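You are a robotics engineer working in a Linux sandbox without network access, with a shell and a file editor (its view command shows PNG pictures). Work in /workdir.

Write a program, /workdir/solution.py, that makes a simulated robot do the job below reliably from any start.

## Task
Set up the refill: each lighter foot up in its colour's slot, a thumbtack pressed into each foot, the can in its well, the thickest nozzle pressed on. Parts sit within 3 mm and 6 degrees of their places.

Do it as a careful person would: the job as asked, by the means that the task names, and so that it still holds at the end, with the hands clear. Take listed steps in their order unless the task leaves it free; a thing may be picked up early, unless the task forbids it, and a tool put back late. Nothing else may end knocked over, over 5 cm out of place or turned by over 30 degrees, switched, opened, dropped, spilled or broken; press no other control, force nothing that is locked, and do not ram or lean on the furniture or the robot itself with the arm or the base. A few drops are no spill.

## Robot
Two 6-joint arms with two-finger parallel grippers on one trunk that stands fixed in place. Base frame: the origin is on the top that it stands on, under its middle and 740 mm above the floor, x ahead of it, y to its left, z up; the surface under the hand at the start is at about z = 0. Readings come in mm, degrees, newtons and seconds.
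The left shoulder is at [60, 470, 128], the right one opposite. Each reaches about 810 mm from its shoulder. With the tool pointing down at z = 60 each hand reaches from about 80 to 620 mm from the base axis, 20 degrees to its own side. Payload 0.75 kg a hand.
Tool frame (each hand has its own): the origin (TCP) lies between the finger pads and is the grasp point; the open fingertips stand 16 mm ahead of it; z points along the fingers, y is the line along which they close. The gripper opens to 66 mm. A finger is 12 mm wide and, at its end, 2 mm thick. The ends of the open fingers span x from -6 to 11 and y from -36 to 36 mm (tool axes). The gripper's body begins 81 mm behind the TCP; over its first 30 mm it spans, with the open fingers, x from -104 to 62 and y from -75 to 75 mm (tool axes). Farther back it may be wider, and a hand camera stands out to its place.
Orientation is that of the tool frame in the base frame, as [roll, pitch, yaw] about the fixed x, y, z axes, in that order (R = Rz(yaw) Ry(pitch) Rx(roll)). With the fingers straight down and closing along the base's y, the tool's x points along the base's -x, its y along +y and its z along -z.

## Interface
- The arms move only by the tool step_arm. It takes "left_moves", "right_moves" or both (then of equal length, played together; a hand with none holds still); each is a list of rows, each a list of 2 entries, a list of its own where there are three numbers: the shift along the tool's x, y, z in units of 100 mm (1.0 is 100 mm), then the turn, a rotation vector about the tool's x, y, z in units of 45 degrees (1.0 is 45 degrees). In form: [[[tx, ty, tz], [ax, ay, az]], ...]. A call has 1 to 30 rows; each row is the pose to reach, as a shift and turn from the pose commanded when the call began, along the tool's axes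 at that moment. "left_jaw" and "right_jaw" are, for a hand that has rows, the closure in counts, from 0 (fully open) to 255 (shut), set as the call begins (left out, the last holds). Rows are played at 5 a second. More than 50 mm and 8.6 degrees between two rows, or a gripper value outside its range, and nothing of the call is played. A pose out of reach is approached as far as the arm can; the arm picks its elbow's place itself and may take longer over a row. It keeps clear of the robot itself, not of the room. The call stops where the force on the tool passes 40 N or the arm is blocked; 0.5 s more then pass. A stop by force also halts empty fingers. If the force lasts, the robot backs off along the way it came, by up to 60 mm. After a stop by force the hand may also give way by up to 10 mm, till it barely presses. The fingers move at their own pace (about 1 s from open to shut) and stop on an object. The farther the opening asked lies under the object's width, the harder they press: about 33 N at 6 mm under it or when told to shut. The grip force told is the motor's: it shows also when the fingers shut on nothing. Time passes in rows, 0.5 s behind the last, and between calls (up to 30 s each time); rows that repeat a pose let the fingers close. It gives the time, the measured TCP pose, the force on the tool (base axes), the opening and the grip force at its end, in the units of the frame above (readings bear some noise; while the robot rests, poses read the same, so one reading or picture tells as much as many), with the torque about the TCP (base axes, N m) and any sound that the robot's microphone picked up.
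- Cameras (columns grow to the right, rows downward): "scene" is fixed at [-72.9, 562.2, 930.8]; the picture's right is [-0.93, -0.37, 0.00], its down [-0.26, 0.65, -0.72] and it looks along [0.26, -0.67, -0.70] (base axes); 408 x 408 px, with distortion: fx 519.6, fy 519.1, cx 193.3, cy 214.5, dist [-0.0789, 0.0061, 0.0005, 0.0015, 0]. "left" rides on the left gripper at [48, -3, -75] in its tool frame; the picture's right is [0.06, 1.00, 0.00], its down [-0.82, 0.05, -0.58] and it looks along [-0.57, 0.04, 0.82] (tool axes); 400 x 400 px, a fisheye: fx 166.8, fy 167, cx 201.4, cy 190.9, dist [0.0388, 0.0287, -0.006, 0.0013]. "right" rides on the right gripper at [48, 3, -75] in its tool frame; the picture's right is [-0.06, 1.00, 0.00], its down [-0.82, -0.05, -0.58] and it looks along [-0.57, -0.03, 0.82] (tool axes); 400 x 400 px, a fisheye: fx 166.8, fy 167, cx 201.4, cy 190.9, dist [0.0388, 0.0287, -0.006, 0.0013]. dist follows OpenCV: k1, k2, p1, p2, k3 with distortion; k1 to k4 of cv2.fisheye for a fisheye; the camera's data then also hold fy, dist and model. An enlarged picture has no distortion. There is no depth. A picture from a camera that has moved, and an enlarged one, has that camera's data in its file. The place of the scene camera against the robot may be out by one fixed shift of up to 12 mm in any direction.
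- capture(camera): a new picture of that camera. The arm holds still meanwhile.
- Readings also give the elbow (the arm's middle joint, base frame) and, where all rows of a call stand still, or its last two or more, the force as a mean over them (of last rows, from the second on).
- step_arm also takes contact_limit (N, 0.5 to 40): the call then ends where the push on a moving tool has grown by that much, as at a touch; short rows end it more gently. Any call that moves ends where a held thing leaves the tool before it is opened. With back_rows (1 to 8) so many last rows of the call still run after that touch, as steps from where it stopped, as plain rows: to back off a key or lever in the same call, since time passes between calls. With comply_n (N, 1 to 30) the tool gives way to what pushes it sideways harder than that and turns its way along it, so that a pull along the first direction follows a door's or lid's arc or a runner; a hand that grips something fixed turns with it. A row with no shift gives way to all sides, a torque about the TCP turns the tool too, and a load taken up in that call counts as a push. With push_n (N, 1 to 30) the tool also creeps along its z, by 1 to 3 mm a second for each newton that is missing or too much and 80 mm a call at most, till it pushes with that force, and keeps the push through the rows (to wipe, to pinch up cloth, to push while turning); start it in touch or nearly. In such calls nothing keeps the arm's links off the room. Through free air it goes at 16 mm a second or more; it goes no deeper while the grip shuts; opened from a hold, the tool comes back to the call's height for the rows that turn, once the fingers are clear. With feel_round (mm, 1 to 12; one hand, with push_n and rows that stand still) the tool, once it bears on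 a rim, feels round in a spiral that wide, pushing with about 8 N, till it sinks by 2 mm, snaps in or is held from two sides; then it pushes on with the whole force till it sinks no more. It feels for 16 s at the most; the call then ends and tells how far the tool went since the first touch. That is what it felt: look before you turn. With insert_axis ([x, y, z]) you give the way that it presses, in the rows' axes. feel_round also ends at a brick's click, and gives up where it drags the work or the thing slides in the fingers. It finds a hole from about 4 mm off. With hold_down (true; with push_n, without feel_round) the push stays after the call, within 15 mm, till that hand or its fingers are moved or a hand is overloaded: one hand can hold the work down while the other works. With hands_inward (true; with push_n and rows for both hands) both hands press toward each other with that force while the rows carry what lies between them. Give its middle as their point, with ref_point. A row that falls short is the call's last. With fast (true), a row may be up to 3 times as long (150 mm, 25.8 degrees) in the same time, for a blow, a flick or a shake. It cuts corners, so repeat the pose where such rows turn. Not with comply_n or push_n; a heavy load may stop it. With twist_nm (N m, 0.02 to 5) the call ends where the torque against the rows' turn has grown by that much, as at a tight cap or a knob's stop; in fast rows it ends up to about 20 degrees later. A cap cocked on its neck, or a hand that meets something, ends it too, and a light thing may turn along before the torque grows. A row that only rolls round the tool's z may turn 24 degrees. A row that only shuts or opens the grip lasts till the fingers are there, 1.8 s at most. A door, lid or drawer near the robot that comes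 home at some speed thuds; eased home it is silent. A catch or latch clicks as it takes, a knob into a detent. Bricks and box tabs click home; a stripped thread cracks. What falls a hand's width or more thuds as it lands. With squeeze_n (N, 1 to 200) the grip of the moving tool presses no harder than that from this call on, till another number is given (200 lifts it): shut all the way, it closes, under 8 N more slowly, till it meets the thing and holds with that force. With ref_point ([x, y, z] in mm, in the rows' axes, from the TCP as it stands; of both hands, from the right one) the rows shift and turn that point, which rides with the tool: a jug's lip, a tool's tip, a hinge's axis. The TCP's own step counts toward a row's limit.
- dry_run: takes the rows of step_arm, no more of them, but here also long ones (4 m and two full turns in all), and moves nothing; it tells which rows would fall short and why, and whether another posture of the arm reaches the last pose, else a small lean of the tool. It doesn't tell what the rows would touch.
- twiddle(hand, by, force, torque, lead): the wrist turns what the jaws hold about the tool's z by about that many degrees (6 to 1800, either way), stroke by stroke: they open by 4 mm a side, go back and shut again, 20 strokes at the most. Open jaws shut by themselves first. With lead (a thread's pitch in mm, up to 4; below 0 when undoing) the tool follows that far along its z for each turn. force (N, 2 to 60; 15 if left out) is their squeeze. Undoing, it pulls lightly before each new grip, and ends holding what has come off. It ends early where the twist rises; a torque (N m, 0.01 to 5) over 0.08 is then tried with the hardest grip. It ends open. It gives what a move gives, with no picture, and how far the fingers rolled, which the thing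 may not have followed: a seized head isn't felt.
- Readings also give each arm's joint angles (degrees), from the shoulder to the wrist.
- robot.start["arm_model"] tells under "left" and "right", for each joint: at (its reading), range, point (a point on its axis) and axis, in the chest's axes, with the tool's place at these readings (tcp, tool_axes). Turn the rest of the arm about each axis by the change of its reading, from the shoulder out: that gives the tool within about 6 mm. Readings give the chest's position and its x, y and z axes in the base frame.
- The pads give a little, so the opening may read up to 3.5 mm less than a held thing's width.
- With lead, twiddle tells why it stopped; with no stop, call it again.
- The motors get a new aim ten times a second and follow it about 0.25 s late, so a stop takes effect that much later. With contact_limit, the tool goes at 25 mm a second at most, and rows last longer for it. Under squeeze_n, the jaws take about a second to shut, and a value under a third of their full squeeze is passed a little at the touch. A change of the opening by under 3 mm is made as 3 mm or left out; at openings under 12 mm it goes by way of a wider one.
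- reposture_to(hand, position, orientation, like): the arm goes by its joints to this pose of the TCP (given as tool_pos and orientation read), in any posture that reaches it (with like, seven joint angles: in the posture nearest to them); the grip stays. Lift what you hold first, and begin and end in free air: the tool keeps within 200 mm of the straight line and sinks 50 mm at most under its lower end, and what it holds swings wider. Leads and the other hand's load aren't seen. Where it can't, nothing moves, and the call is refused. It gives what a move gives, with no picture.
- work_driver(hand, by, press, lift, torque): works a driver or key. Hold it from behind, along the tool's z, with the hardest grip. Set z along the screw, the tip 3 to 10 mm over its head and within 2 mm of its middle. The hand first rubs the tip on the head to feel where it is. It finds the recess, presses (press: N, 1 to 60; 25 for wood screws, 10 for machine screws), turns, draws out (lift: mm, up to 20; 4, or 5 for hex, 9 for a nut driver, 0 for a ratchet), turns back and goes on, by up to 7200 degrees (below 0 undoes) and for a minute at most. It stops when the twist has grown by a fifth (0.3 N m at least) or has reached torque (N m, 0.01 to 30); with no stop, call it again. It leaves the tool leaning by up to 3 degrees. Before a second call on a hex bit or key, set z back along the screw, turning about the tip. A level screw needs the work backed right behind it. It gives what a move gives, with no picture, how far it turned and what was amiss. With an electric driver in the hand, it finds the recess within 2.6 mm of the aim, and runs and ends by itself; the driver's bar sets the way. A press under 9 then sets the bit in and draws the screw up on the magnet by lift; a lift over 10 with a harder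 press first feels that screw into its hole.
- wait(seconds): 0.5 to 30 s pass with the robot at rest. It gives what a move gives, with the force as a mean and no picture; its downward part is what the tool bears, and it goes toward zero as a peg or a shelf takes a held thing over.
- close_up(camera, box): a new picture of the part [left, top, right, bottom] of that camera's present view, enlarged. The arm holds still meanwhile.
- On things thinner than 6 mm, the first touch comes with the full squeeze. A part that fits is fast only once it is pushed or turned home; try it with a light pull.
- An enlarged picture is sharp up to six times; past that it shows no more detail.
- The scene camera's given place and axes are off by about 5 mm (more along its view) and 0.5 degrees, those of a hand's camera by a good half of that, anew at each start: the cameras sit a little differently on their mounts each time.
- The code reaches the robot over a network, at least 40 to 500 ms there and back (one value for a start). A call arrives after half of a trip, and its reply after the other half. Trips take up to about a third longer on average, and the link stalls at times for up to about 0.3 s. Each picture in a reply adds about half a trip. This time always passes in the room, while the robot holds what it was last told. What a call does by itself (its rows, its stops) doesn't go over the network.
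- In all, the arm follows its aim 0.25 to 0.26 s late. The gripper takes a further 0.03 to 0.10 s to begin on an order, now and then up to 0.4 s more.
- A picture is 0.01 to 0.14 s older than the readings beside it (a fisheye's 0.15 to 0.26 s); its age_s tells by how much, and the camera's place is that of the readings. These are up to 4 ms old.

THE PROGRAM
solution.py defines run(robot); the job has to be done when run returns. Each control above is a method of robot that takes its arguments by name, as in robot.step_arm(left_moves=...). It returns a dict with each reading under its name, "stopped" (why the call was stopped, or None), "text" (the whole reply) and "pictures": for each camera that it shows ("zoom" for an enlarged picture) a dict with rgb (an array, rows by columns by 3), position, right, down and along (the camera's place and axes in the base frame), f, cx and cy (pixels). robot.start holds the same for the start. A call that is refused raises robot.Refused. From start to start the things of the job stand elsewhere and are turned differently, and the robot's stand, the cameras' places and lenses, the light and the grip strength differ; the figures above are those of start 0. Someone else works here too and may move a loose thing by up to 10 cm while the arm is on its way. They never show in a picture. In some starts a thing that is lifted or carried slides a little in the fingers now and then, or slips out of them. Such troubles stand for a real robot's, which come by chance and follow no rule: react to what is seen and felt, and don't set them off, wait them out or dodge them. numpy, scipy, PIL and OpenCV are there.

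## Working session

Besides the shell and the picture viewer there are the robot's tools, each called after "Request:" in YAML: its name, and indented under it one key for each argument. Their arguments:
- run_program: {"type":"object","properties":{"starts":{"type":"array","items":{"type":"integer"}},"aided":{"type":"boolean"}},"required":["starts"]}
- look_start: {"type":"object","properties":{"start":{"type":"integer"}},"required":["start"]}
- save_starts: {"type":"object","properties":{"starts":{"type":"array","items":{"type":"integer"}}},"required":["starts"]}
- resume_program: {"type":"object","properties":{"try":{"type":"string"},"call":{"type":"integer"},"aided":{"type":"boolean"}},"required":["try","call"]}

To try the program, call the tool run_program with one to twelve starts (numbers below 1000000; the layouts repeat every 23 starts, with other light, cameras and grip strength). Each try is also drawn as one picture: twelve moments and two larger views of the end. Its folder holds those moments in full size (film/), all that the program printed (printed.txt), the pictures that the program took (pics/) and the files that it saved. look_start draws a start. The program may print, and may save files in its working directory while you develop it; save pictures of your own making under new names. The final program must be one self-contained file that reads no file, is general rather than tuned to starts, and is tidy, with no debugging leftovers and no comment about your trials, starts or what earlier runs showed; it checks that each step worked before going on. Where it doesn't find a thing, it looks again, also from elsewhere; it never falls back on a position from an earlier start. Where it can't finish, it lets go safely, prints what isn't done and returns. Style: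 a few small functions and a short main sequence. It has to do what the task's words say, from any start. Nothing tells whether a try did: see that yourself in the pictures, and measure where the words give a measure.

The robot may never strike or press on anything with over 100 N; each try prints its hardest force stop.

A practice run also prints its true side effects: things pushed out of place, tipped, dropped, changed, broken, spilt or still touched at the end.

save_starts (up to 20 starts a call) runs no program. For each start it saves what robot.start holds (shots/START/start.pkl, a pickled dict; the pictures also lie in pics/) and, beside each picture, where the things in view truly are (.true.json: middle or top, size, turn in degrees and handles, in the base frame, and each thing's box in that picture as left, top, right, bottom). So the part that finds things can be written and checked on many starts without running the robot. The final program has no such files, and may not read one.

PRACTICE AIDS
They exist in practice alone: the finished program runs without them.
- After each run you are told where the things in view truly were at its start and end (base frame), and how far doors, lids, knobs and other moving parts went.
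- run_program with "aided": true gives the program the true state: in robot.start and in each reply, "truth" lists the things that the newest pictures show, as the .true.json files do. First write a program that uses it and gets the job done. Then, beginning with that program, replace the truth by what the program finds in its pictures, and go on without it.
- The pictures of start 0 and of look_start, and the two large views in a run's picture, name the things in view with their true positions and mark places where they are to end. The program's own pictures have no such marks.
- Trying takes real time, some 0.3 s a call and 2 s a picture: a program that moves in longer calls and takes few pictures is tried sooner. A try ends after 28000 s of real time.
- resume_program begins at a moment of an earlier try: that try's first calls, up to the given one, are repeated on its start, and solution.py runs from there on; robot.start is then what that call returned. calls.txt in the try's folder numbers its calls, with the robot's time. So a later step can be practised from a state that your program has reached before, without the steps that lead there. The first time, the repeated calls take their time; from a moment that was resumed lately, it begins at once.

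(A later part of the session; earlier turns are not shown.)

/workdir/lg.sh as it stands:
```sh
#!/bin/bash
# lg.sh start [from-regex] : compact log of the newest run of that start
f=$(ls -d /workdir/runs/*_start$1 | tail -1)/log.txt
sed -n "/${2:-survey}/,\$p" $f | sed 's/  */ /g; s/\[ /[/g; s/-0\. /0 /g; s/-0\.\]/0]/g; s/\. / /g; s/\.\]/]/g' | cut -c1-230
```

Request:
run_program:
  starts: [6,29,55,65,59,62,27,57,58,60,61,63]

```text
start 6: the program ran to its end; ended at 2562 s after 1460 calls; force stops 0; side effects: none; picture: runs/044_start6/film.png
truly, at the start (base frame, mm): empty lighter middle [215.0, -393.0, 7.0], turned 9.0 degrees; empty lighter middle [431.0, -322.0, 7.0], turned -2.0 degrees; empty lighter middle [346.0, -437.0, 7.0], turned 24.0 degrees; small gas can middle [89.0, -34.0, 70.0], turned -150.0 degrees; thumbtack middle [413.0, 14.0, 4.0], turned -20.0 degrees; thumbtack middle [456.0, -115.0, 4.0], turned 86.0 degrees; thick adapter nozzle middle [243.0, 29.0, 6.0], turned -12.0 degrees; burner tube middle [335.0, 295.0, 104.0], turned -90.0 degrees; wind shield middle [335.0, 295.0, 109.0], turned -90.0 degrees; scrap tray middle [265.0, 455.0, 9.0], turned -90.0 degrees; bench burner middle [335.0, 295.0, 38.0], turned -90.0 degrees; burner leaflet middle [614.0, 325.0, 133.0], turned -90.0 degrees; middling adapter nozzle middle [245.0, -190.0, 20.0], turned -90.0 degrees; refill leaflet middle [594.0, -241.0, 133.0], turned -90.0 degrees; new jet middle [255.0, 165.0, 21.0], turned -90.0 degrees
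truly, at the end (base frame, mm): empty lighter middle [361.0, -125.0, 47.0], turned 90.0 degrees; empty lighter middle [361.0, -175.0, 47.0], turned 92.0 degrees; empty lighter middle [361.0, -75.0, 47.0], turned 90.0 degrees; small gas can middle [355.0, -240.0, 76.0], turned -149.0 degrees; thumbtack middle [361.0, -125.0, 89.0], turned -164.0 degrees; thumbtack middle [361.0, -175.0, 89.0], turned 18.0 degrees; thumbtack middle [361.0, -75.0, 89.0], turned 171.0 degrees; thick adapter nozzle middle [355.0, -240.0, 146.0], turned -15.0 degrees; burner tube middle [335.0, 295.0, 104.0], turned -90.0 degrees; wind shield middle [335.0, 295.0, 109.0], turned -90.0 degrees; scrap tray middle [265.0, 455.0, 9.0], turned -90.0 degrees; bench burner middle [335.0, 295.0, 38.0], turned -90.0 degrees; burner leaflet middle [614.0, 325.0, 133.0], turned -90.0 degrees; refill leaflet middle [594.0, -241.0, 133.0], turned -90.0 degrees; sooty jet middle [295.0, 165.0, 21.0], turned -90.0 degrees; new jet middle [255.0, 165.0, 21.0], turned -90.0 degrees
truly, parts that move: light switch rocker turns from -7 (shut) to 7 (open) degrees: 7 at the start, 7 to 7 on the way, 7 at the end

start 29: the program ran to its end; ended at 2390 s after 1386 calls; force stops 0; side effects: none; picture: runs/044_start29/film.png
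truly, at the start (base frame, mm): empty lighter middle [215.0, -393.0, 7.0], turned 9.0 degrees; empty lighter middle [432.0, -321.0, 7.0], turned -2.0 degrees; empty lighter middle [347.0, -436.0, 7.0], turned 24.0 degrees; small gas can middle [89.0, -34.0, 70.0], turned -150.0 degrees; thumbtack middle [413.0, 14.0, 4.0], turned -20.0 degrees; thumbtack middle [456.0, -115.0, 4.0], turned 86.0 degrees; thick adapter nozzle middle [243.0, 29.0, 6.0], turned -12.0 degrees; burner tube middle [335.0, 295.0, 104.0], turned -90.0 degrees; wind shield middle [335.0, 295.0, 109.0], turned -90.0 degrees; scrap tray middle [265.0, 455.0, 9.0], turned -90.0 degrees; bench burner middle [335.0, 295.0, 38.0], turned -90.0 degrees; middling adapter nozzle middle [245.0, -190.0, 20.0], turned -90.0 degrees; burner leaflet middle [614.0, 325.0, 133.0], turned -90.0 degrees; refill leaflet middle [594.0, -241.0, 133.0], turned -90.0 degrees; sooty jet middle [295.0, 165.0, 21.0], turned -90.0 degrees; new jet middle [255.0, 165.0, 21.0], turned -90.0 degrees
truly, at the end (base frame, mm): empty lighter middle [361.0, -125.0, 47.0], turned 91.0 degrees; empty lighter middle [361.0, -175.0, 47.0], turned 91.0 degrees; empty lighter middle [361.0, -75.0, 47.0], turned 90.0 degrees; small gas can middle [355.0, -240.0, 76.0], turned -149.0 degrees; thumbtack middle [362.0, -175.0, 89.0], turned -164.0 degrees; thumbtack middle [361.0, -125.0, 89.0], turned -160.0 degrees; thumbtack middle [361.0, -75.0, 89.0], turned -102.0 degrees; thick adapter nozzle middle [355.0, -240.0, 146.0], turned -15.0 degrees; burner tube middle [335.0, 295.0, 104.0], turned -90.0 degrees; wind shield middle [335.0, 295.0, 109.0], turned -90.0 degrees; scrap tray middle [265.0, 455.0, 9.0], turned -90.0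 degrees; bench burner middle [335.0, 295.0, 38.0], turned -90.0 degrees; burner leaflet middle [614.0, 325.0, 133.0], turned -90.0 degrees; refill leaflet middle [594.0, -241.0, 133.0], turned -90.0 degrees; sooty jet middle [295.0, 165.0, 21.0], turned -90.0 degrees; new jet middle [255.0, 165.0, 21.0], turned -90.0 degrees
truly, parts that move: light switch rocker turns from -7 (shut) to 7 (open) degrees: 7 at the start, 7 to 7 on the way, 7 at the end

start 55: the program ran to its end; ended at 3346 s after 1631 calls; force stops 2, the hardest at 48 N; side effects: none; picture: runs/044_start55/film.png
truly, at the start (base frame, mm): empty lighter middle [80.0, -272.0, 7.0], turned 13.0 degrees; empty lighter middle [161.0, -356.0, 7.0], turned 2.0 degrees; empty lighter middle [249.0, -388.0, 7.0], turned -1.0 degrees; small gas can middle [125.0, -93.0, 70.0], turned -105.0 degrees; thumbtack middle [259.0, -9.0, 4.0], turned -161.0 degrees; thumbtack middle [263.0, -93.0, 4.0], turned 166.0 degrees; thumbtack middle [235.0, -210.0, 4.0], turned 63.0 degrees; thick adapter nozzle middle [307.0, -46.0, 7.0], turned -93.0 degrees; burner tube middle [285.0, 295.0, 104.0], turned -90.0 degrees; wind shield middle [285.0, 295.0, 109.0], turned -90.0 degrees; burner leaflet middle [564.0, 325.0, 133.0], turned -90.0 degrees; bench burner middle [285.0, 295.0, 38.0], turned -90.0 degrees; scrap tray middle [215.0, 455.0, 9.0], turned -90.0 degrees; refill leaflet middle [539.0, -194.0, 133.0], turned -89.0 degrees; sooty jet middle [245.0, 165.0, 21.0], turned -90.0 degrees; new jet middle [205.0, 165.0, 21.0], turned -90.0 degrees
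truly, at the end (base frame, mm): empty lighter middle [311.0, -125.0, 47.0], turned 90.0 degrees; empty lighter middle [312.0, -175.0, 47.0], turned 90.0 degrees; empty lighter middle [311.0, -75.0, 47.0], turned 90.0 degrees; small gas can middle [306.0, -240.0, 76.0], turned -106.0 degrees; thumbtack middle [312.0, -175.0, 89.0], turned 167.0 degrees; thumbtack middle [311.0, -75.0, 89.0], turned -168.0 degrees; thumbtack middle [311.0, -125.0, 89.0], turned -165.0 degrees; thick adapter nozzle middle [306.0, -240.0, 146.0], turned -73.0 degrees; burner tube middle [285.0, 295.0, 104.0], turned -90.0 degrees; wind shield middle [285.0, 295.0, 109.0], turned -90.0 degrees; burner leaflet middle [564.0, 325.0, 133.0], turned -90.0 degrees; bench burner middle [285.0, 295.0, 38.0], turned -90.0 degrees; scrap tray middle [215.0, 455.0, 9.0], turned -90.0 degrees; thin adapter nozzle middle [195.0, -270.0, 20.0], turned -90.0 degrees; refill leaflet middle [539.0, -194.0, 133.0], turned -89.0 degrees; middling adapter nozzle middle [195.0, -190.0, 20.0], turned -90.0 degrees
truly, parts that move: light switch rocker turns from -7 (shut) to 7 (open) degrees: 7 at the start, 7 to 7 on the way, 7 at the end

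start 65: the program ran to its end; ended at 2500 s after 1431 calls; force stops 1, the hardest at 49 N; side effects: none; picture: runs/044_start65/film.png
truly, at the start (base frame, mm): empty lighter middle [133.0, -287.0, 7.0], turned -15.0 degrees; empty lighter middle [308.0, -367.0, 7.0], turned -8.0 degrees; empty lighter middle [444.0, -322.0, 7.0], turned -17.0 degrees; small gas can middle [116.0, -66.0, 70.0], turned 162.0 degrees; thumbtack middle [407.0, 71.0, 4.0], turned 36.0 degrees; burner tube middle [335.0, 295.0, 104.0], turned -90.0 degrees; wind shield middle [335.0, 295.0, 109.0], turned -90.0 degrees; scrap tray middle [265.0, 455.0, 9.0], turned -90.0 degrees; bench burner middle [335.0, 295.0, 38.0], turned -90.0 degrees; burner leaflet middle [614.0, 325.0, 133.0], turned -90.0 degrees; sooty jet middle [295.0, 165.0, 21.0], turned -90.0 degrees; new jet middle [255.0, 165.0, 21.0], turned -90.0 degrees; refill leaflet middle [601.0, -275.0, 133.0], turned -86.0 degrees
truly, at the end (base frame, mm): empty lighter middle [361.0, -125.0, 47.0], turned 88.0 degrees; empty lighter middle [361.0, -175.0, 47.0], turned 90.0 degrees; empty lighter middle [361.0, -75.0, 47.0], turned 91.0 degrees; small gas can middle [355.0, -240.0, 76.0], turned 163.0 degrees; thumbtack middle [361.0, -75.0, 89.0], turned -131.0 degrees; thumbtack middle [361.0, -125.0, 89.0], turned -134.0 degrees; thumbtack middle [361.0, -175.0, 90.0], turned -150.0 degrees; thick adapter nozzle middle [355.0, -240.0, 146.0], turned -150.0 degrees; burner tube middle [335.0, 295.0, 104.0], turned -90.0 degrees; wind shield middle [335.0, 295.0, 109.0], turned -90.0 degrees; scrap tray middle [265.0, 455.0, 9.0], turned -90.0 degrees; bench burner middle [335.0,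 295.0, 38.0], turned -90.0 degrees; burner leaflet middle [614.0, 325.0, 133.0], turned -90.0 degrees; refill leaflet middle [601.0, -275.0, 133.0], turned -86.0 degrees; sooty jet middle [295.0, 165.0, 21.0], turned -90.0 degrees; new jet middle [255.0, 165.0, 21.0], turned -90.0 degrees
truly, parts that move: light switch rocker turns from -7 (shut) to 7 (open) degrees: 7 at the start, 7 to 7 on the way, 7 at the end

start 59: the program ran to its end; ended at 3214 s after 1958 calls; force stops 0; side effects: rf tack on the floor; picture: runs/044_start59/film.png
truly, at the start (base frame, mm): empty lighter middle [169.0, -374.0, 7.0], turned -5.0 degrees; empty lighter middle [231.0, -419.0, 7.0], turned 0.0 degrees; empty lighter middle [336.0, -413.0, 7.0], turned -1.0 degrees; small gas can middle [238.0, -58.0, 70.0], turned -72.0 degrees; thumbtack middle [267.0, 42.0, 4.0], turned 177.0 degrees; thumbtack middle [343.0, -322.0, 4.0], turned -27.0 degrees; thick adapter nozzle middle [354.0, -97.0, 3.0], turned -128.0 degrees; burner tube middle [285.0, 295.0, 104.0], turned -90.0 degrees; wind shield middle [285.0, 295.0, 109.0], turned -90.0 degrees; burner leaflet middle [564.0, 325.0, 133.0], turned -90.0 degrees; refill leaflet middle [478.0, -248.0, 133.0], turned -92.0 degrees; bench burner middle [285.0, 295.0, 38.0], turned -90.0 degrees; scrap tray middle [215.0, 455.0, 9.0], turned -90.0 degrees; thin adapter nozzle middle [195.0, -270.0, 20.0], turned -90.0 degrees; middling adapter nozzle middle [195.0, -190.0, 20.0], turned -90.0 degrees; sooty jet middle [245.0, 165.0, 21.0], turned -90.0 degrees
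truly, at the end (base frame, mm): empty lighter middle [311.0, -125.0, 47.0], turned 90.0 degrees; empty lighter middle [311.0, -175.0, 47.0], turned 90.0 degrees; empty lighter middle [311.0, -75.0, 47.0], turned 93.0 degrees; small gas can middle [305.0, -240.0, 76.0], turned -81.0 degrees; thumbtack middle [311.0, -125.0, 89.0], turned -166.0 degrees; thumbtack middle [311.0, -175.0, 90.0], turned -169.0 degrees; thick adapter nozzle middle [305.0, -240.0, 146.0], turned 145.0 degrees; burner tube middle [285.0, 295.0, 104.0], turned -90.0 degrees; wind shield middle [285.0, 295.0, 109.0], turned -90.0 degrees; burner leaflet middle [564.0, 325.0, 133.0], turned -90.0 degrees; bench burner middle [285.0, 295.0, 38.0], turned -90.0 degrees; scrap tray middle [215.0, 455.0, 9.0], turned -90.0 degrees; refill leaflet middle [478.0, -248.0, 133.0], turned -92.0 degrees; thin adapter nozzle middle [195.0, -270.0, 20.0], turned -90.0 degrees; middling adapter nozzle middle [195.0, -190.0, 20.0], turned -90.0 degrees; sooty jet middle [245.0, 165.0, 21.0], turned -90.0 degrees

start 62: the program ran to its end; ended at 2630 s after 1485 calls; force stops 0; side effects: none; picture: runs/044_start62/film.png
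truly, at the start (base frame, mm): empty lighter middle [124.0, -293.0, 7.0], turned 2.0 degrees; empty lighter middle [184.0, -333.0, 7.0], turned 10.0 degrees; empty lighter middle [311.0, -345.0, 7.0], turned 33.0 degrees; small gas can middle [295.0, -203.0, 70.0], turned -35.0 degrees; thumbtack middle [428.0, 22.0, 4.0], turned 152.0 degrees; thumbtack middle [193.0, 59.0, 4.0], turned 154.0 degrees; burner tube middle [335.0, 295.0, 104.0], turned -90.0 degrees; wind shield middle [335.0, 295.0, 109.0], turned -90.0 degrees; scrap tray middle [265.0, 455.0, 9.0], turned -90.0 degrees; bench burner middle [335.0, 295.0, 38.0], turned -90.0 degrees; burner leaflet middle [614.0, 325.0, 133.0], turned -90.0 degrees; sooty jet middle [295.0, 165.0, 21.0], turned -90.0 degrees; new jet middle [255.0, 165.0, 21.0], turned -90.0 degrees; refill leaflet middle [588.0, -192.0, 133.0], turned -92.0 degrees
truly, at the end (base frame, mm): empty lighter middle [361.0, -125.0, 47.0], turned 90.0 degrees; empty lighter middle [361.0, -175.0, 47.0], turned 90.0 degrees; empty lighter middle [361.0, -75.0, 47.0], turned 91.0 degrees; small gas can middle [355.0, -240.0, 76.0], turned -80.0 degrees; thumbtack middle [361.0, -75.0, 90.0], turned 166.0 degrees; thumbtack middle [361.0, -125.0, 89.0], turned -162.0 degrees; thumbtack middle [361.0, -175.0, 90.0], turned 139.0 degrees; thick adapter nozzle middle [355.0, -240.0, 146.0], turned 6.0 degrees; burner tube middle [335.0, 295.0, 104.0], turned -90.0 degrees; wind shield middle [335.0, 295.0, 109.0], turned -90.0 degrees; scrap tray middle [265.0, 455.0, 9.0], turned -90.0 degrees; bench burner middle [335.0, 295.0, 38.0], turned -90.0 degrees; burner leaflet middle [614.0, 325.0, 133.0], turned -90.0 degrees; sooty jet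 middle [295.0, 165.0, 21.0], turned -90.0 degrees; new jet middle [255.0, 165.0, 21.0], turned -90.0 degrees; refill leaflet middle [588.0, -192.0, 133.0], turned -92.0 degrees
truly, parts that move: light switch rocker turns from -7 (shut) to 7 (open) degrees: 7 at the start, 7 to 7 on the way, 7 at the end

start 27: the program ran to its end; ended at 2983 s after 1521 calls; force stops 0; side effects: none; picture: runs/044_start27/film.png
truly, at the start (base frame, mm): empty lighter middle [193.0, -343.0, 7.0], turned -25.0 degrees; empty lighter middle [269.0, -424.0, 7.0], turned -1.0 degrees; empty lighter middle [357.0, -397.0, 7.0], turned -2.0 degrees; small gas can middle [279.0, -23.0, 70.0], turned -4.0 degrees; thumbtack middle [169.0, -27.0, 4.0], turned -147.0 degrees; thumbtack middle [312.0, 39.0, 4.0], turned 29.0 degrees; burner tube middle [335.0, 295.0, 104.0], turned -90.0 degrees; wind shield middle [335.0, 295.0, 109.0], turned -90.0 degrees; scrap tray middle [265.0, 455.0, 9.0], turned -90.0 degrees; bench burner middle [335.0, 295.0, 38.0], turned -90.0 degrees; burner leaflet middle [614.0, 325.0, 133.0], turned -90.0 degrees; sooty jet middle [295.0, 165.0, 21.0], turned -90.0 degrees; refill leaflet middle [587.0, -188.0, 133.0], turned -81.0 degrees; new jet middle [255.0, 165.0, 21.0], turned -90.0 degrees
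truly, at the end (base frame, mm): empty lighter middle [361.0, -125.0, 47.0], turned 90.0 degrees; empty lighter middle [361.0, -175.0, 47.0], turned 90.0 degrees; empty lighter middle [361.0, -75.0, 47.0], turned 90.0 degrees; small gas can middle [356.0, -240.0, 76.0], turned -4.0 degrees; thumbtack middle [361.0, -175.0, 89.0], turned 165.0 degrees; thumbtack middle [361.0, -125.0, 89.0], turned -163.0 degrees; thumbtack middle [361.0, -75.0, 89.0], turned -137.0 degrees; thick adapter nozzle middle [356.0, -240.0, 146.0], turned 180.0 degrees; burner tube middle [335.0, 295.0, 104.0], turned -90.0 degrees; wind shield middle [335.0, 295.0, 109.0], turned -90.0 degrees; scrap tray middle [265.0, 455.0, 9.0], turned -90.0 degrees; bench burner middle [335.0, 295.0, 38.0], turned -90.0 degrees; burner leaflet middle [614.0, 325.0, 133.0], turned -90.0 degrees; sooty jet middle [295.0, 165.0, 21.0], turned -90.0 degrees; refill leaflet middle [587.0, -188.0, 133.0], turned -81.0 degrees; new jet middle [255.0, 165.0, 21.0], turned -90.0 degrees
truly, parts that move: light switch rocker turns from -7 (shut) to 7 (open) degrees: 7 at the start, 7 to 7 on the way, 7 at the end

start 57: the program ran to its end; ended at 2854 s after 1588 calls; force stops 0; side effects: none; picture: runs/044_start57/film.png
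truly, at the start (base frame, mm): empty lighter middle [125.0, -335.0, 7.0], turned 9.0 degrees; empty lighter middle [280.0, -411.0, 7.0], turned 25.0 degrees; empty lighter middle [364.0, -424.0, 7.0], turned 30.0 degrees; small gas can middle [422.0, -250.0, 70.0], turned 87.0 degrees; thumbtack middle [397.0, 30.0, 4.0], turned 157.0 degrees; thumbtack middle [106.0, -161.0, 4.0], turned 167.0 degrees; thumbtack middle [243.0, 23.0, 4.0], turned -107.0 degrees; thick adapter nozzle middle [187.0, -280.0, 3.0], turned 56.0 degrees; burner tube middle [335.0, 295.0, 104.0], turned -90.0 degrees; wind shield middle [335.0, 295.0, 109.0], turned -90.0 degrees; scrap tray middle [265.0, 455.0, 9.0], turned -90.0 degrees; bench burner middle [335.0, 295.0, 38.0], turned -90.0 degrees; burner leaflet middle [614.0, 325.0, 133.0], turned -90.0 degrees; sooty jet middle [295.0, 165.0, 21.0], turned -90.0 degrees; thin adapter nozzle middle [245.0, -270.0, 20.0], turned -90.0 degrees; new jet middle [255.0, 165.0, 21.0], turned -90.0 degrees
truly, at the end (base frame, mm): empty lighter middle [362.0, -125.0, 47.0], turned 90.0 degrees; empty lighter middle [361.0, -175.0, 47.0], turned 92.0 degrees; empty lighter middle [361.0, -75.0, 47.0], turned 92.0 degrees; small gas can middle [355.0, -239.0, 76.0], turned 45.0 degrees; thumbtack middle [362.0, -125.0, 89.0], turned -136.0 degrees; thumbtack middle [361.0, -75.0, 89.0], turned 163.0 degrees; thumbtack middle [361.0, -175.0, 89.0], turned -167.0 degrees; thick adapter nozzle middle [355.0, -239.0, 146.0], turned -38.0 degrees; burner tube middle [335.0, 295.0, 104.0], turned -90.0 degrees; wind shield middle [335.0, 295.0, 109.0], turned -90.0 degrees; scrap tray middle [265.0, 455.0, 9.0], turned -90.0 degrees;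 bench burner middle [335.0, 295.0, 38.0], turned -90.0 degrees; burner leaflet middle [614.0, 325.0, 133.0], turned -90.0 degrees; middling adapter nozzle middle [245.0, -190.0, 20.0], turned -90.0 degrees; sooty jet middle [295.0, 165.0, 21.0], turned -90.0 degrees; new jet middle [255.0, 165.0, 21.0], turned -90.0 degrees

start 58: the program ran to its end; ended at 3017 s after 1556 calls; force stops 0; side effects: none; picture: runs/044_start58/film.png
truly, at the start (base frame, mm): empty lighter middle [148.0, -308.0, 7.0], turned -32.0 degrees; empty lighter middle [328.0, -376.0, 7.0], turned -8.0 degrees; empty lighter middle [412.0, -407.0, 7.0], turned -21.0 degrees; small gas can middle [310.0, 42.0, 70.0], turned -66.0 degrees; thumbtack middle [224.0, 49.0, 4.0], turned 73.0 degrees; thumbtack middle [127.0, -165.0, 4.0], turned -104.0 degrees; thumbtack middle [149.0, -209.0, 4.0], turned 153.0 degrees; thick adapter nozzle middle [186.0, -208.0, 6.0], turned 15.0 degrees; sooty jet middle [295.0, 165.0, 21.0], turned -90.0 degrees; new jet middle [255.0, 165.0, 21.0], turned -90.0 degrees; middling adapter nozzle middle [245.0, -190.0, 20.0], turned -90.0 degrees; thin adapter nozzle middle [245.0, -270.0, 20.0], turned -90.0 degrees; burner tube middle [335.0, 295.0, 104.0], turned -90.0 degrees; wind shield middle [335.0, 295.0, 109.0], turned -90.0 degrees; bench burner middle [335.0, 295.0, 38.0], turned -90.0 degrees; refill leaflet middle [567.0, -207.0, 133.0], turned -88.0 degrees
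truly, at the end (base frame, mm): empty lighter middle [361.0, -125.0, 47.0], turned 90.0 degrees; empty lighter middle [361.0, -175.0, 47.0], turned 90.0 degrees; empty lighter middle [361.0, -75.0, 47.0], turned 90.0 degrees; small gas can middle [355.0, -240.0, 76.0], turned -22.0 degrees; thumbtack middle [361.0, -175.0, 89.0], turned -163.0 degrees; thumbtack middle [361.0, -75.0, 89.0], turned 44.0 degrees; thumbtack middle [361.0, -125.0, 89.0], turned 162.0 degrees; thick adapter nozzle middle [355.0, -240.0, 146.0], turned 23.0 degrees; burner tube middle [335.0, 295.0, 104.0], turned -90.0 degrees; wind shield middle [335.0, 295.0, 109.0], turned -90.0 degrees; scrap tray middle [265.0, 455.0, 9.0], turned -90.0 degrees; bench burner middle [335.0, 295.0, 38.0], turned -90.0 degrees; burner leaflet middle [614.0, 325.0, 133.0], turned -90.0 degrees; thin adapter nozzle middle [245.0, -270.0, 20.0], turned -90.0 degrees; middling adapter nozzle middle [245.0, -190.0, 20.0], turned -90.0 degrees; refill leaflet middle [567.0, -207.0, 133.0], turned -88.0 degrees

start 60: the program ran to its end; ended at 2512 s after 1366 calls; force stops 0; side effects: none; picture: runs/044_start60/film.png
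truly, at the start (base frame, mm): empty lighter middle [169.0, -322.0, 7.0], turned 27.0 degrees; empty lighter middle [310.0, -354.0, 7.0], turned 5.0 degrees; empty lighter middle [363.0, -421.0, 7.0], turned 4.0 degrees; small gas can middle [177.0, -142.0, 70.0], turned -122.0 degrees; thumbtack middle [123.0, -15.0, 4.0], turned -94.0 degrees; thumbtack middle [177.0, 24.0, 4.0], turned -151.0 degrees; burner tube middle [335.0, 295.0, 104.0], turned -90.0 degrees; wind shield middle [335.0, 295.0, 109.0], turned -90.0 degrees; scrap tray middle [265.0, 455.0, 9.0], turned -90.0 degrees; bench burner middle [335.0, 295.0, 38.0], turned -90.0 degrees; burner leaflet middle [614.0, 325.0, 133.0], turned -90.0 degrees; refill leaflet middle [531.0, -179.0, 133.0], turned -87.0 degrees; sooty jet middle [295.0, 165.0, 21.0], turned -90.0 degrees; new jet middle [255.0, 165.0, 21.0], turned -90.0 degrees
truly, at the end (base frame, mm): empty lighter middle [361.0, -125.0, 47.0], turned 90.0 degrees; empty lighter middle [361.0, -175.0, 47.0], turned 90.0 degrees; empty lighter middle [361.0, -75.0, 47.0], turned 90.0 degrees; small gas can middle [355.0, -240.0, 76.0], turned -121.0 degrees; thumbtack middle [361.0, -175.0, 89.0], turned 163.0 degrees; thumbtack middle [361.0, -75.0, 89.0], turned 164.0 degrees; thumbtack middle [361.0, -125.0, 89.0], turned 169.0 degrees; thick adapter nozzle middle [355.0, -240.0, 146.0], turned 75.0 degrees; burner tube middle [335.0, 295.0, 104.0], turned -90.0 degrees; wind shield middle [335.0, 295.0, 109.0], turned -90.0 degrees; scrap tray middle [265.0, 455.0, 9.0], turned -90.0 degrees; bench burner middle [335.0, 295.0, 38.0], turned -90.0 degrees; burner leaflet middle [614.0, 325.0, 133.0], turned -90.0 degrees; refill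 leaflet middle [531.0, -179.0, 133.0], turned -87.0 degrees; sooty jet middle [295.0, 165.0, 21.0], turned -90.0 degrees; new jet middle [255.0, 165.0, 21.0], turned -90.0 degrees

start 61: the program ran to its end; ended at 2288 s after 1374 calls; force stops 0; side effects: none; picture: runs/044_start61/film.png
truly, at the start (base frame, mm): empty lighter middle [235.0, -390.0, 7.0], turned 40.0 degrees; empty lighter middle [331.0, -402.0, 7.0], turned -7.0 degrees; empty lighter middle [419.0, -368.0, 7.0], turned 6.0 degrees; small gas can middle [307.0, 53.0, 70.0], turned 158.0 degrees; thumbtack middle [209.0, 15.0, 4.0], turned -129.0 degrees; thumbtack middle [281.0, -282.0, 4.0], turned 167.0 degrees; thick adapter nozzle middle [435.0, -115.0, 3.0], turned 4.0 degrees; burner tube middle [335.0, 295.0, 104.0], turned -90.0 degrees; wind shield middle [335.0, 295.0, 109.0], turned -90.0 degrees; scrap tray middle [265.0, 455.0, 9.0], turned -90.0 degrees; bench burner middle [335.0, 295.0, 38.0], turned -90.0 degrees; burner leaflet middle [614.0, 325.0, 133.0], turned -90.0 degrees; middling adapter nozzle middle [245.0, -190.0, 20.0], turned -90.0 degrees; sooty jet middle [295.0, 165.0, 21.0], turned -90.0 degrees; refill leaflet middle [589.0, -152.0, 133.0], turned -80.0 degrees; new jet middle [255.0, 165.0, 21.0], turned -90.0 degrees
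truly, at the end (base frame, mm): empty lighter middle [361.0, -125.0, 47.0], turned 91.0 degrees; empty lighter middle [361.0, -175.0, 47.0], turned 90.0 degrees; empty lighter middle [362.0, -75.0, 47.0], turned 90.0 degrees; small gas can middle [355.0, -240.0, 76.0], turned 160.0 degrees; thumbtack middle [361.0, -175.0, 89.0], turned -135.0 degrees; thumbtack middle [361.0, -125.0, 89.0], turned 166.0 degrees; thumbtack middle [362.0, -75.0, 89.0], turned 168.0 degrees; thick adapter nozzle middle [355.0, -240.0, 146.0], turned 112.0 degrees; burner tube middle [335.0, 295.0, 104.0], turned -90.0 degrees; wind shield middle [335.0, 295.0, 109.0], turned -90.0 degrees; scrap tray middle [265.0, 455.0, 9.0], turned -90.0 degrees; bench burner middle [335.0, 295.0, 38.0], turned -90.0 degrees; burner leaflet middle [614.0, 325.0, 133.0], turned -90.0 degrees; sooty jet middle [295.0, 165.0, 21.0], turned -90.0 degrees; new jet middle [255.0, 165.0, 21.0], turned -90.0 degrees; refill leaflet middle [589.0, -152.0, 133.0], turned -80.0 degrees

start 63: the program ran to its end; ended at 2739 s after 1497 calls; force stops 0; side effects: none; picture: runs/044_start63/film.png
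truly, at the start (base frame, mm): empty lighter middle [129.0, -325.0, 7.0], turned 6.0 degrees; empty lighter middle [324.0, -453.0, 7.0], turned 22.0 degrees; empty lighter middle [392.0, -423.0, 7.0], turned -5.0 degrees; small gas can middle [292.0, -125.0, 70.0], turned -140.0 degrees; thumbtack middle [283.0, -296.0, 4.0], turned -172.0 degrees; thumbtack middle [273.0, -197.0, 4.0], turned 136.0 degrees; thumbtack middle [287.0, 36.0, 4.0], turned -67.0 degrees; thick adapter nozzle middle [242.0, -58.0, 3.0], turned -85.0 degrees; burner tube middle [335.0, 245.0, 104.0], turned -90.0 degrees; wind shield middle [335.0, 245.0, 109.0], turned -90.0 degrees; scrap tray middle [265.0, 405.0, 9.0], turned -90.0 degrees; refill leaflet middle [556.0, -320.0, 133.0], turned -81.0 degrees; bench burner middle [335.0, 245.0, 38.0], turned -90.0 degrees; burner leaflet middle [614.0, 275.0, 133.0], turned -90.0 degrees
truly, at the end (base frame, mm): empty lighter middle [361.0, -175.0, 47.0], turned 90.0 degrees; empty lighter middle [361.0, -225.0, 47.0], turned 90.0 degrees; empty lighter middle [362.0, -125.0, 47.0], turned 91.0 degrees; small gas can middle [355.0, -290.0, 76.0], turned -142.0 degrees; thumbtack middle [361.0, -125.0, 89.0], turned 146.0 degrees; thumbtack middle [361.0, -175.0, 89.0], turned 108.0 degrees; thumbtack middle [361.0, -225.0, 90.0], turned 168.0 degrees; thick adapter nozzle middle [355.0, -290.0, 146.0], turned -142.0 degrees; burner tube middle [335.0, 245.0, 104.0], turned -90.0 degrees; wind shield middle [335.0, 245.0, 109.0], turned -90.0 degrees; scrap tray middle [265.0, 405.0, 9.0], turned -90.0 degrees; bench burner middle [335.0, 245.0, 38.0], turned -90.0 degrees; burner leaflet middle [614.0, 275.0, 133.0], turned -90.0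 degrees; refill leaflet middle [556.0, -320.0, 133.0], turned -81.0 degrees; sooty jet middle [295.0, 115.0, 21.0], turned -90.0 degrees; new jet middle [255.0, 115.0, 21.0], turned -90.0 degrees
truly, parts that move: light switch rocker turns from -7 (shut) to 7 (open) degrees: 7 at the start, 7 to 7 on the way, 7 at the end
```

```bash
cd /workdir; for s in 6 29 55 65 59 62 27 57 58 60 61 63; do echo "== $s snaps $(./lg.sh $s | grep -c snap) $(./lg.sh $s | grep 'end real')"; ./lg.sh $s | grep -E "PRINT|passed its|thud|left the tool" | cut -c1-170; done
```

```text
== 6 snaps 4 2562 #1460 end real 3648 cpu 104
 294 #154 PRINT Trouble: the green thumbtack on the yellow lighter isn't as it was.
2562 #1460 PRINT The refill is set up.
== 29 snaps 4 2390 #1386 end real 3366 cpu 100
2390 #1386 PRINT The refill is set up.
== 55 snaps 4 3346 #1631 end real 4861 cpu 387
 744 #328 ** left stopped in row 15 (left hand): the force on the tool passed its limit at 48 N (the readings are from after the stop); None [1 131.8 34.2] [-1.5 0.3 3.3]
 757 #331 ** left stopped in row 15 (left hand): the force on the tool passed its limit at 47 N (the readings are from after the stop); None [1 131.8 38 ] [-1.4 0.5 4.5]
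 776 #343 PRINT Trouble: the black nozzle on the blue can isn't in the hand.
3346 #1631 PRINT The refill is set up.
== 65 snaps 4 2500 #1431 end real 3486 cpu 109
1254 #685 ** right stopped in row 4 (right hand): the force on the tool passed its limit at 49 N (the readings are from after the stop); None [-0.8 -131.4 18.6] [3.2 1.9 
1254 #685 !! the right arm was stopped: stopped in row 4 (right hand): the force on the tool passed its limit at 49 N (the readings are from after the stop); the commande
1254 #685 PRINT Trouble: the right arm was stopped: stopped in row 4 (right hand): the force on the tool passed its limit at 49 N (the readings are from after the stop); 
2500 #1431 PRINT The refill is set up.
== 59 snaps 3 3214 #1958 end real 4338 cpu 183
 957 #587 PRINT Trouble: the yellow lighter isn't in the hand.
2038 #1217 ** right stopped in row 16 (right hand): the held thing left the tool; thud, thud, thud, thud [3.1 -205 128 ] [-3.2 -1.6 -1.7]
2038 #1217 PRINT Trouble: the right hand has lost its hold.
2353 #1423 PRINT Trouble: the green thumbtack on the red lighter is nowhere to be seen.
2645 #1612 PRINT Trouble: the green thumbtack on the red lighter is nowhere to be seen.
3214 #1958 PRINT Not done: the green thumbtack on the red lighter.
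== 62 snaps 4 2630 #1485 end real 3777 cpu 117
1935 #1110 PRINT Trouble: the blue can doesn't sit well in the hand.
2630 #1485 PRINT The refill is set up.
== 27 snaps 4 2982 #1521 end real 4204 cpu 111
 904 #465 PRINT Trouble: the yellow lighter doesn't sit right.
2982 #1521 PRINT The refill is set up.
== 57 snaps 4 2854 #1588 end real 3984 cpu 113
2124 #1150 PRINT Trouble: the black nozzle on the blue can isn't as it was.
2854 #1588 PRINT The refill is set up.
== 58 snaps 4 3016 #1556 end real 4157 cpu 132
1170 #593 PRINT Trouble: the green thumbtack on the purple lighter isn't as it was.
1354 #686 PRINT Trouble: the green thumbtack on the purple lighter isn't as it was.
1398 #704 PRINT Trouble: the green thumbtack on the purple lighter isn't as it was.
3016 #1556 PRINT The refill is set up.
== 60 snaps 4 2512 #1366 end real 3571 cpu 111
2512 #1366 PRINT The refill is set up.
== 61 snaps 4 2288 #1374 end real 3228 cpu 105
2288 #1374 PRINT The refill is set up.
== 63 snaps 4 2739 #1497 end real 3844 cpu 118
2005 #1087 PRINT Trouble: the blue can doesn't sit well in the hand.
2739 #1497 PRINT The refill is set up.
```

```bash
cd /workdir && ls && wc -l src/*.py core.py && cat lg.sh && ./lg.sh 59 | awk '$1>=1850 && $1<=2100'
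```

```text
__pycache__
an1.py
an10.py
an11.py
an12.py
an13.py
an14.py
an15.py
an16.py
an17.py
an18.py
an19.py
an2.py
an20.py
an21.py
an22.py
an23.py
an24.py
an3.py
an4.py
an5.py
an6.py
an7.py
an8.py
an9.py
build.sh
cache
cal0.py
cal1.py
core.py
d1.py
dev.py
e1.py
ed.py
ex
g1.py
g2.py
lg.sh
log.txt
mock.py
mont.py
off.py
pics
plot.py
runs
sh.py
shots
solution.py
src
start0
tmp
    71 src/a_base.py
   147 src/b_view.py
   231 src/c_hand.py
    92 src/d_rack.py
   127 src/e_shape.py
   111 src/f_room.py
   145 src/g_find.py
   142 src/h_bench.py
   285 src/i_grasp.py
   149 src/j_seat.py
    98 src/k_main.py
  1598 core.py
  3196 total
#!/bin/bash
# lg.sh start [from-regex] : compact log of the newest run of that start
f=$(ls -d /workdir/runs/*_start$1 | tail -1)/log.txt
sed -n "/${2:-survey}/,\$p" $f | sed 's/  */ /g; s/\[ /[/g; s/-0\. /0 /g; s/-0\.\]/0]/g; s/\. / /g; s/\.\]/]/g' | cut -c1-230
1873 #1115 close_in 3 [-0.3 -0.3 -0.4] [0 -0.1 0.1]
1875 #1116 grip 5.9/33N/4
1884 #1125 ** right snap [9.8 39.9 107.1] [2.8 1.4 15.6]
1884 #1125 push 4.8:10(0.2,-0.1) 4.7:10(0.5,0.1) 4.5:12(0.9,0.6) 4.2:14 4.0:15 3.6:16 3.4:17 1.7:13 -0.2:16 lat [0.2 -0.3] F [2.8 1.4 15.6] w 5.9
1891 #1131 inspect tack yellow lighter
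1910 #1142 refit@87 thumbta [6.5 40.2 87.9] tilt[-2.8 0.6] yaw0 0.93 moved [0.2 0 0.3] dz1.1
1910 #1142 = True 
1912 #1144 install tack red lighter
1912 #1144 make_way blue can
1930 #1151 spot@89 ['[-254.4 -134.4 4.4] down-111 0.90']
1930 #1151 clear_away tack red lighter
1936 #1153 easiest_grasp tack red lighter
1936 #1154 refused right [-251 -127 12] head69 lean8 roll0
1936 #1156 = <right open29> 3.12 
1936 #1156 pick tack red lighter <right open29>
1943 #1160 refit@90 thumbta [-254.6 -134.1 4.4] down-111 0.95 moved [-0.2 0.3 0 ] dz0.0
1943 #1160 spot@91 ['[-254.6 -134.1 4.4] down-111 0.95']
1957 #1165 close_in 2 [-0.4 -0.3 -0.2] [0.1 -0.1 0 ]
1962 #1170 push 4.2:4(0.5,0.6) 3.2:4(0.6,-0.1) 0.9:3(0.4,-0.3) -0.2:5 -0.2:14 lat [0.3 0.3] F [0.6 -3.1 14.1] w 29.2
1966 #1173 grip 7.8/33N/0
1968 #1174 = None [-251 -126 16] head54 lean0 roll180 w7.8
1968 #1174 spare_place tack red lighter <right open29>
1968 #1176 = [-20 -218 4.5] down90 
1987 #1187 push 7.2:2(1.0,0.0) 4.8:3(-0.2,-0.1) 3.4:2(0.1,0.2) 1.2:3 -0.0:3 -0.9:8 lat [-0.2 -0.1] F [-0.6 -0.1 8 ] w 7.8
1999 #1196 spot@92 ['[-20 -220.5 4.4] down81 0.89']
1999 #1197 pick tack red lighter <right open24>
2005 #1201 refit@93 thumbta [-19.9 -220.8 4.4] down81 0.91 moved [0 -0.3 0 ] dz0.0
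2005 #1201 spot@94 ['[-19.9 -220.8 4.4] down81 0.91']
2020 #1207 close_in 3 [-0.2 0.1 0.7] [0 0 -0.1]
2024 #1211 push 3.2:3(-0.3,0.2) 1.6:3(-0.0,0.0) 0.2:3(0.2,0.3) -0.2:10 lat [0.3 0.2] F [-2.8 -3.3 10.5] w 24.1
2029 #1214 grip 7.8/33N/0
2030 #1215 = None [-22 -236 13] head81 lean40 roll180 w7.8
2030 #1215 insert tack red lighter
2038 #1217 ** right stopped in row 16 (right hand): the held thing left the tool; thud, thud, thud, thud [3.1 -205 128 ] [-3.2 -1.6 -1.7]
2038 #1217 !! the right hand has lost its hold
2038 #1217 PRINT Trouble: the right hand has lost its hold.
2043 #1221 install tack red lighter
2043 #1221 make_way blue can
2049 #1226 spot@95 []
2049 #1226 survey 0 0 0 0
```

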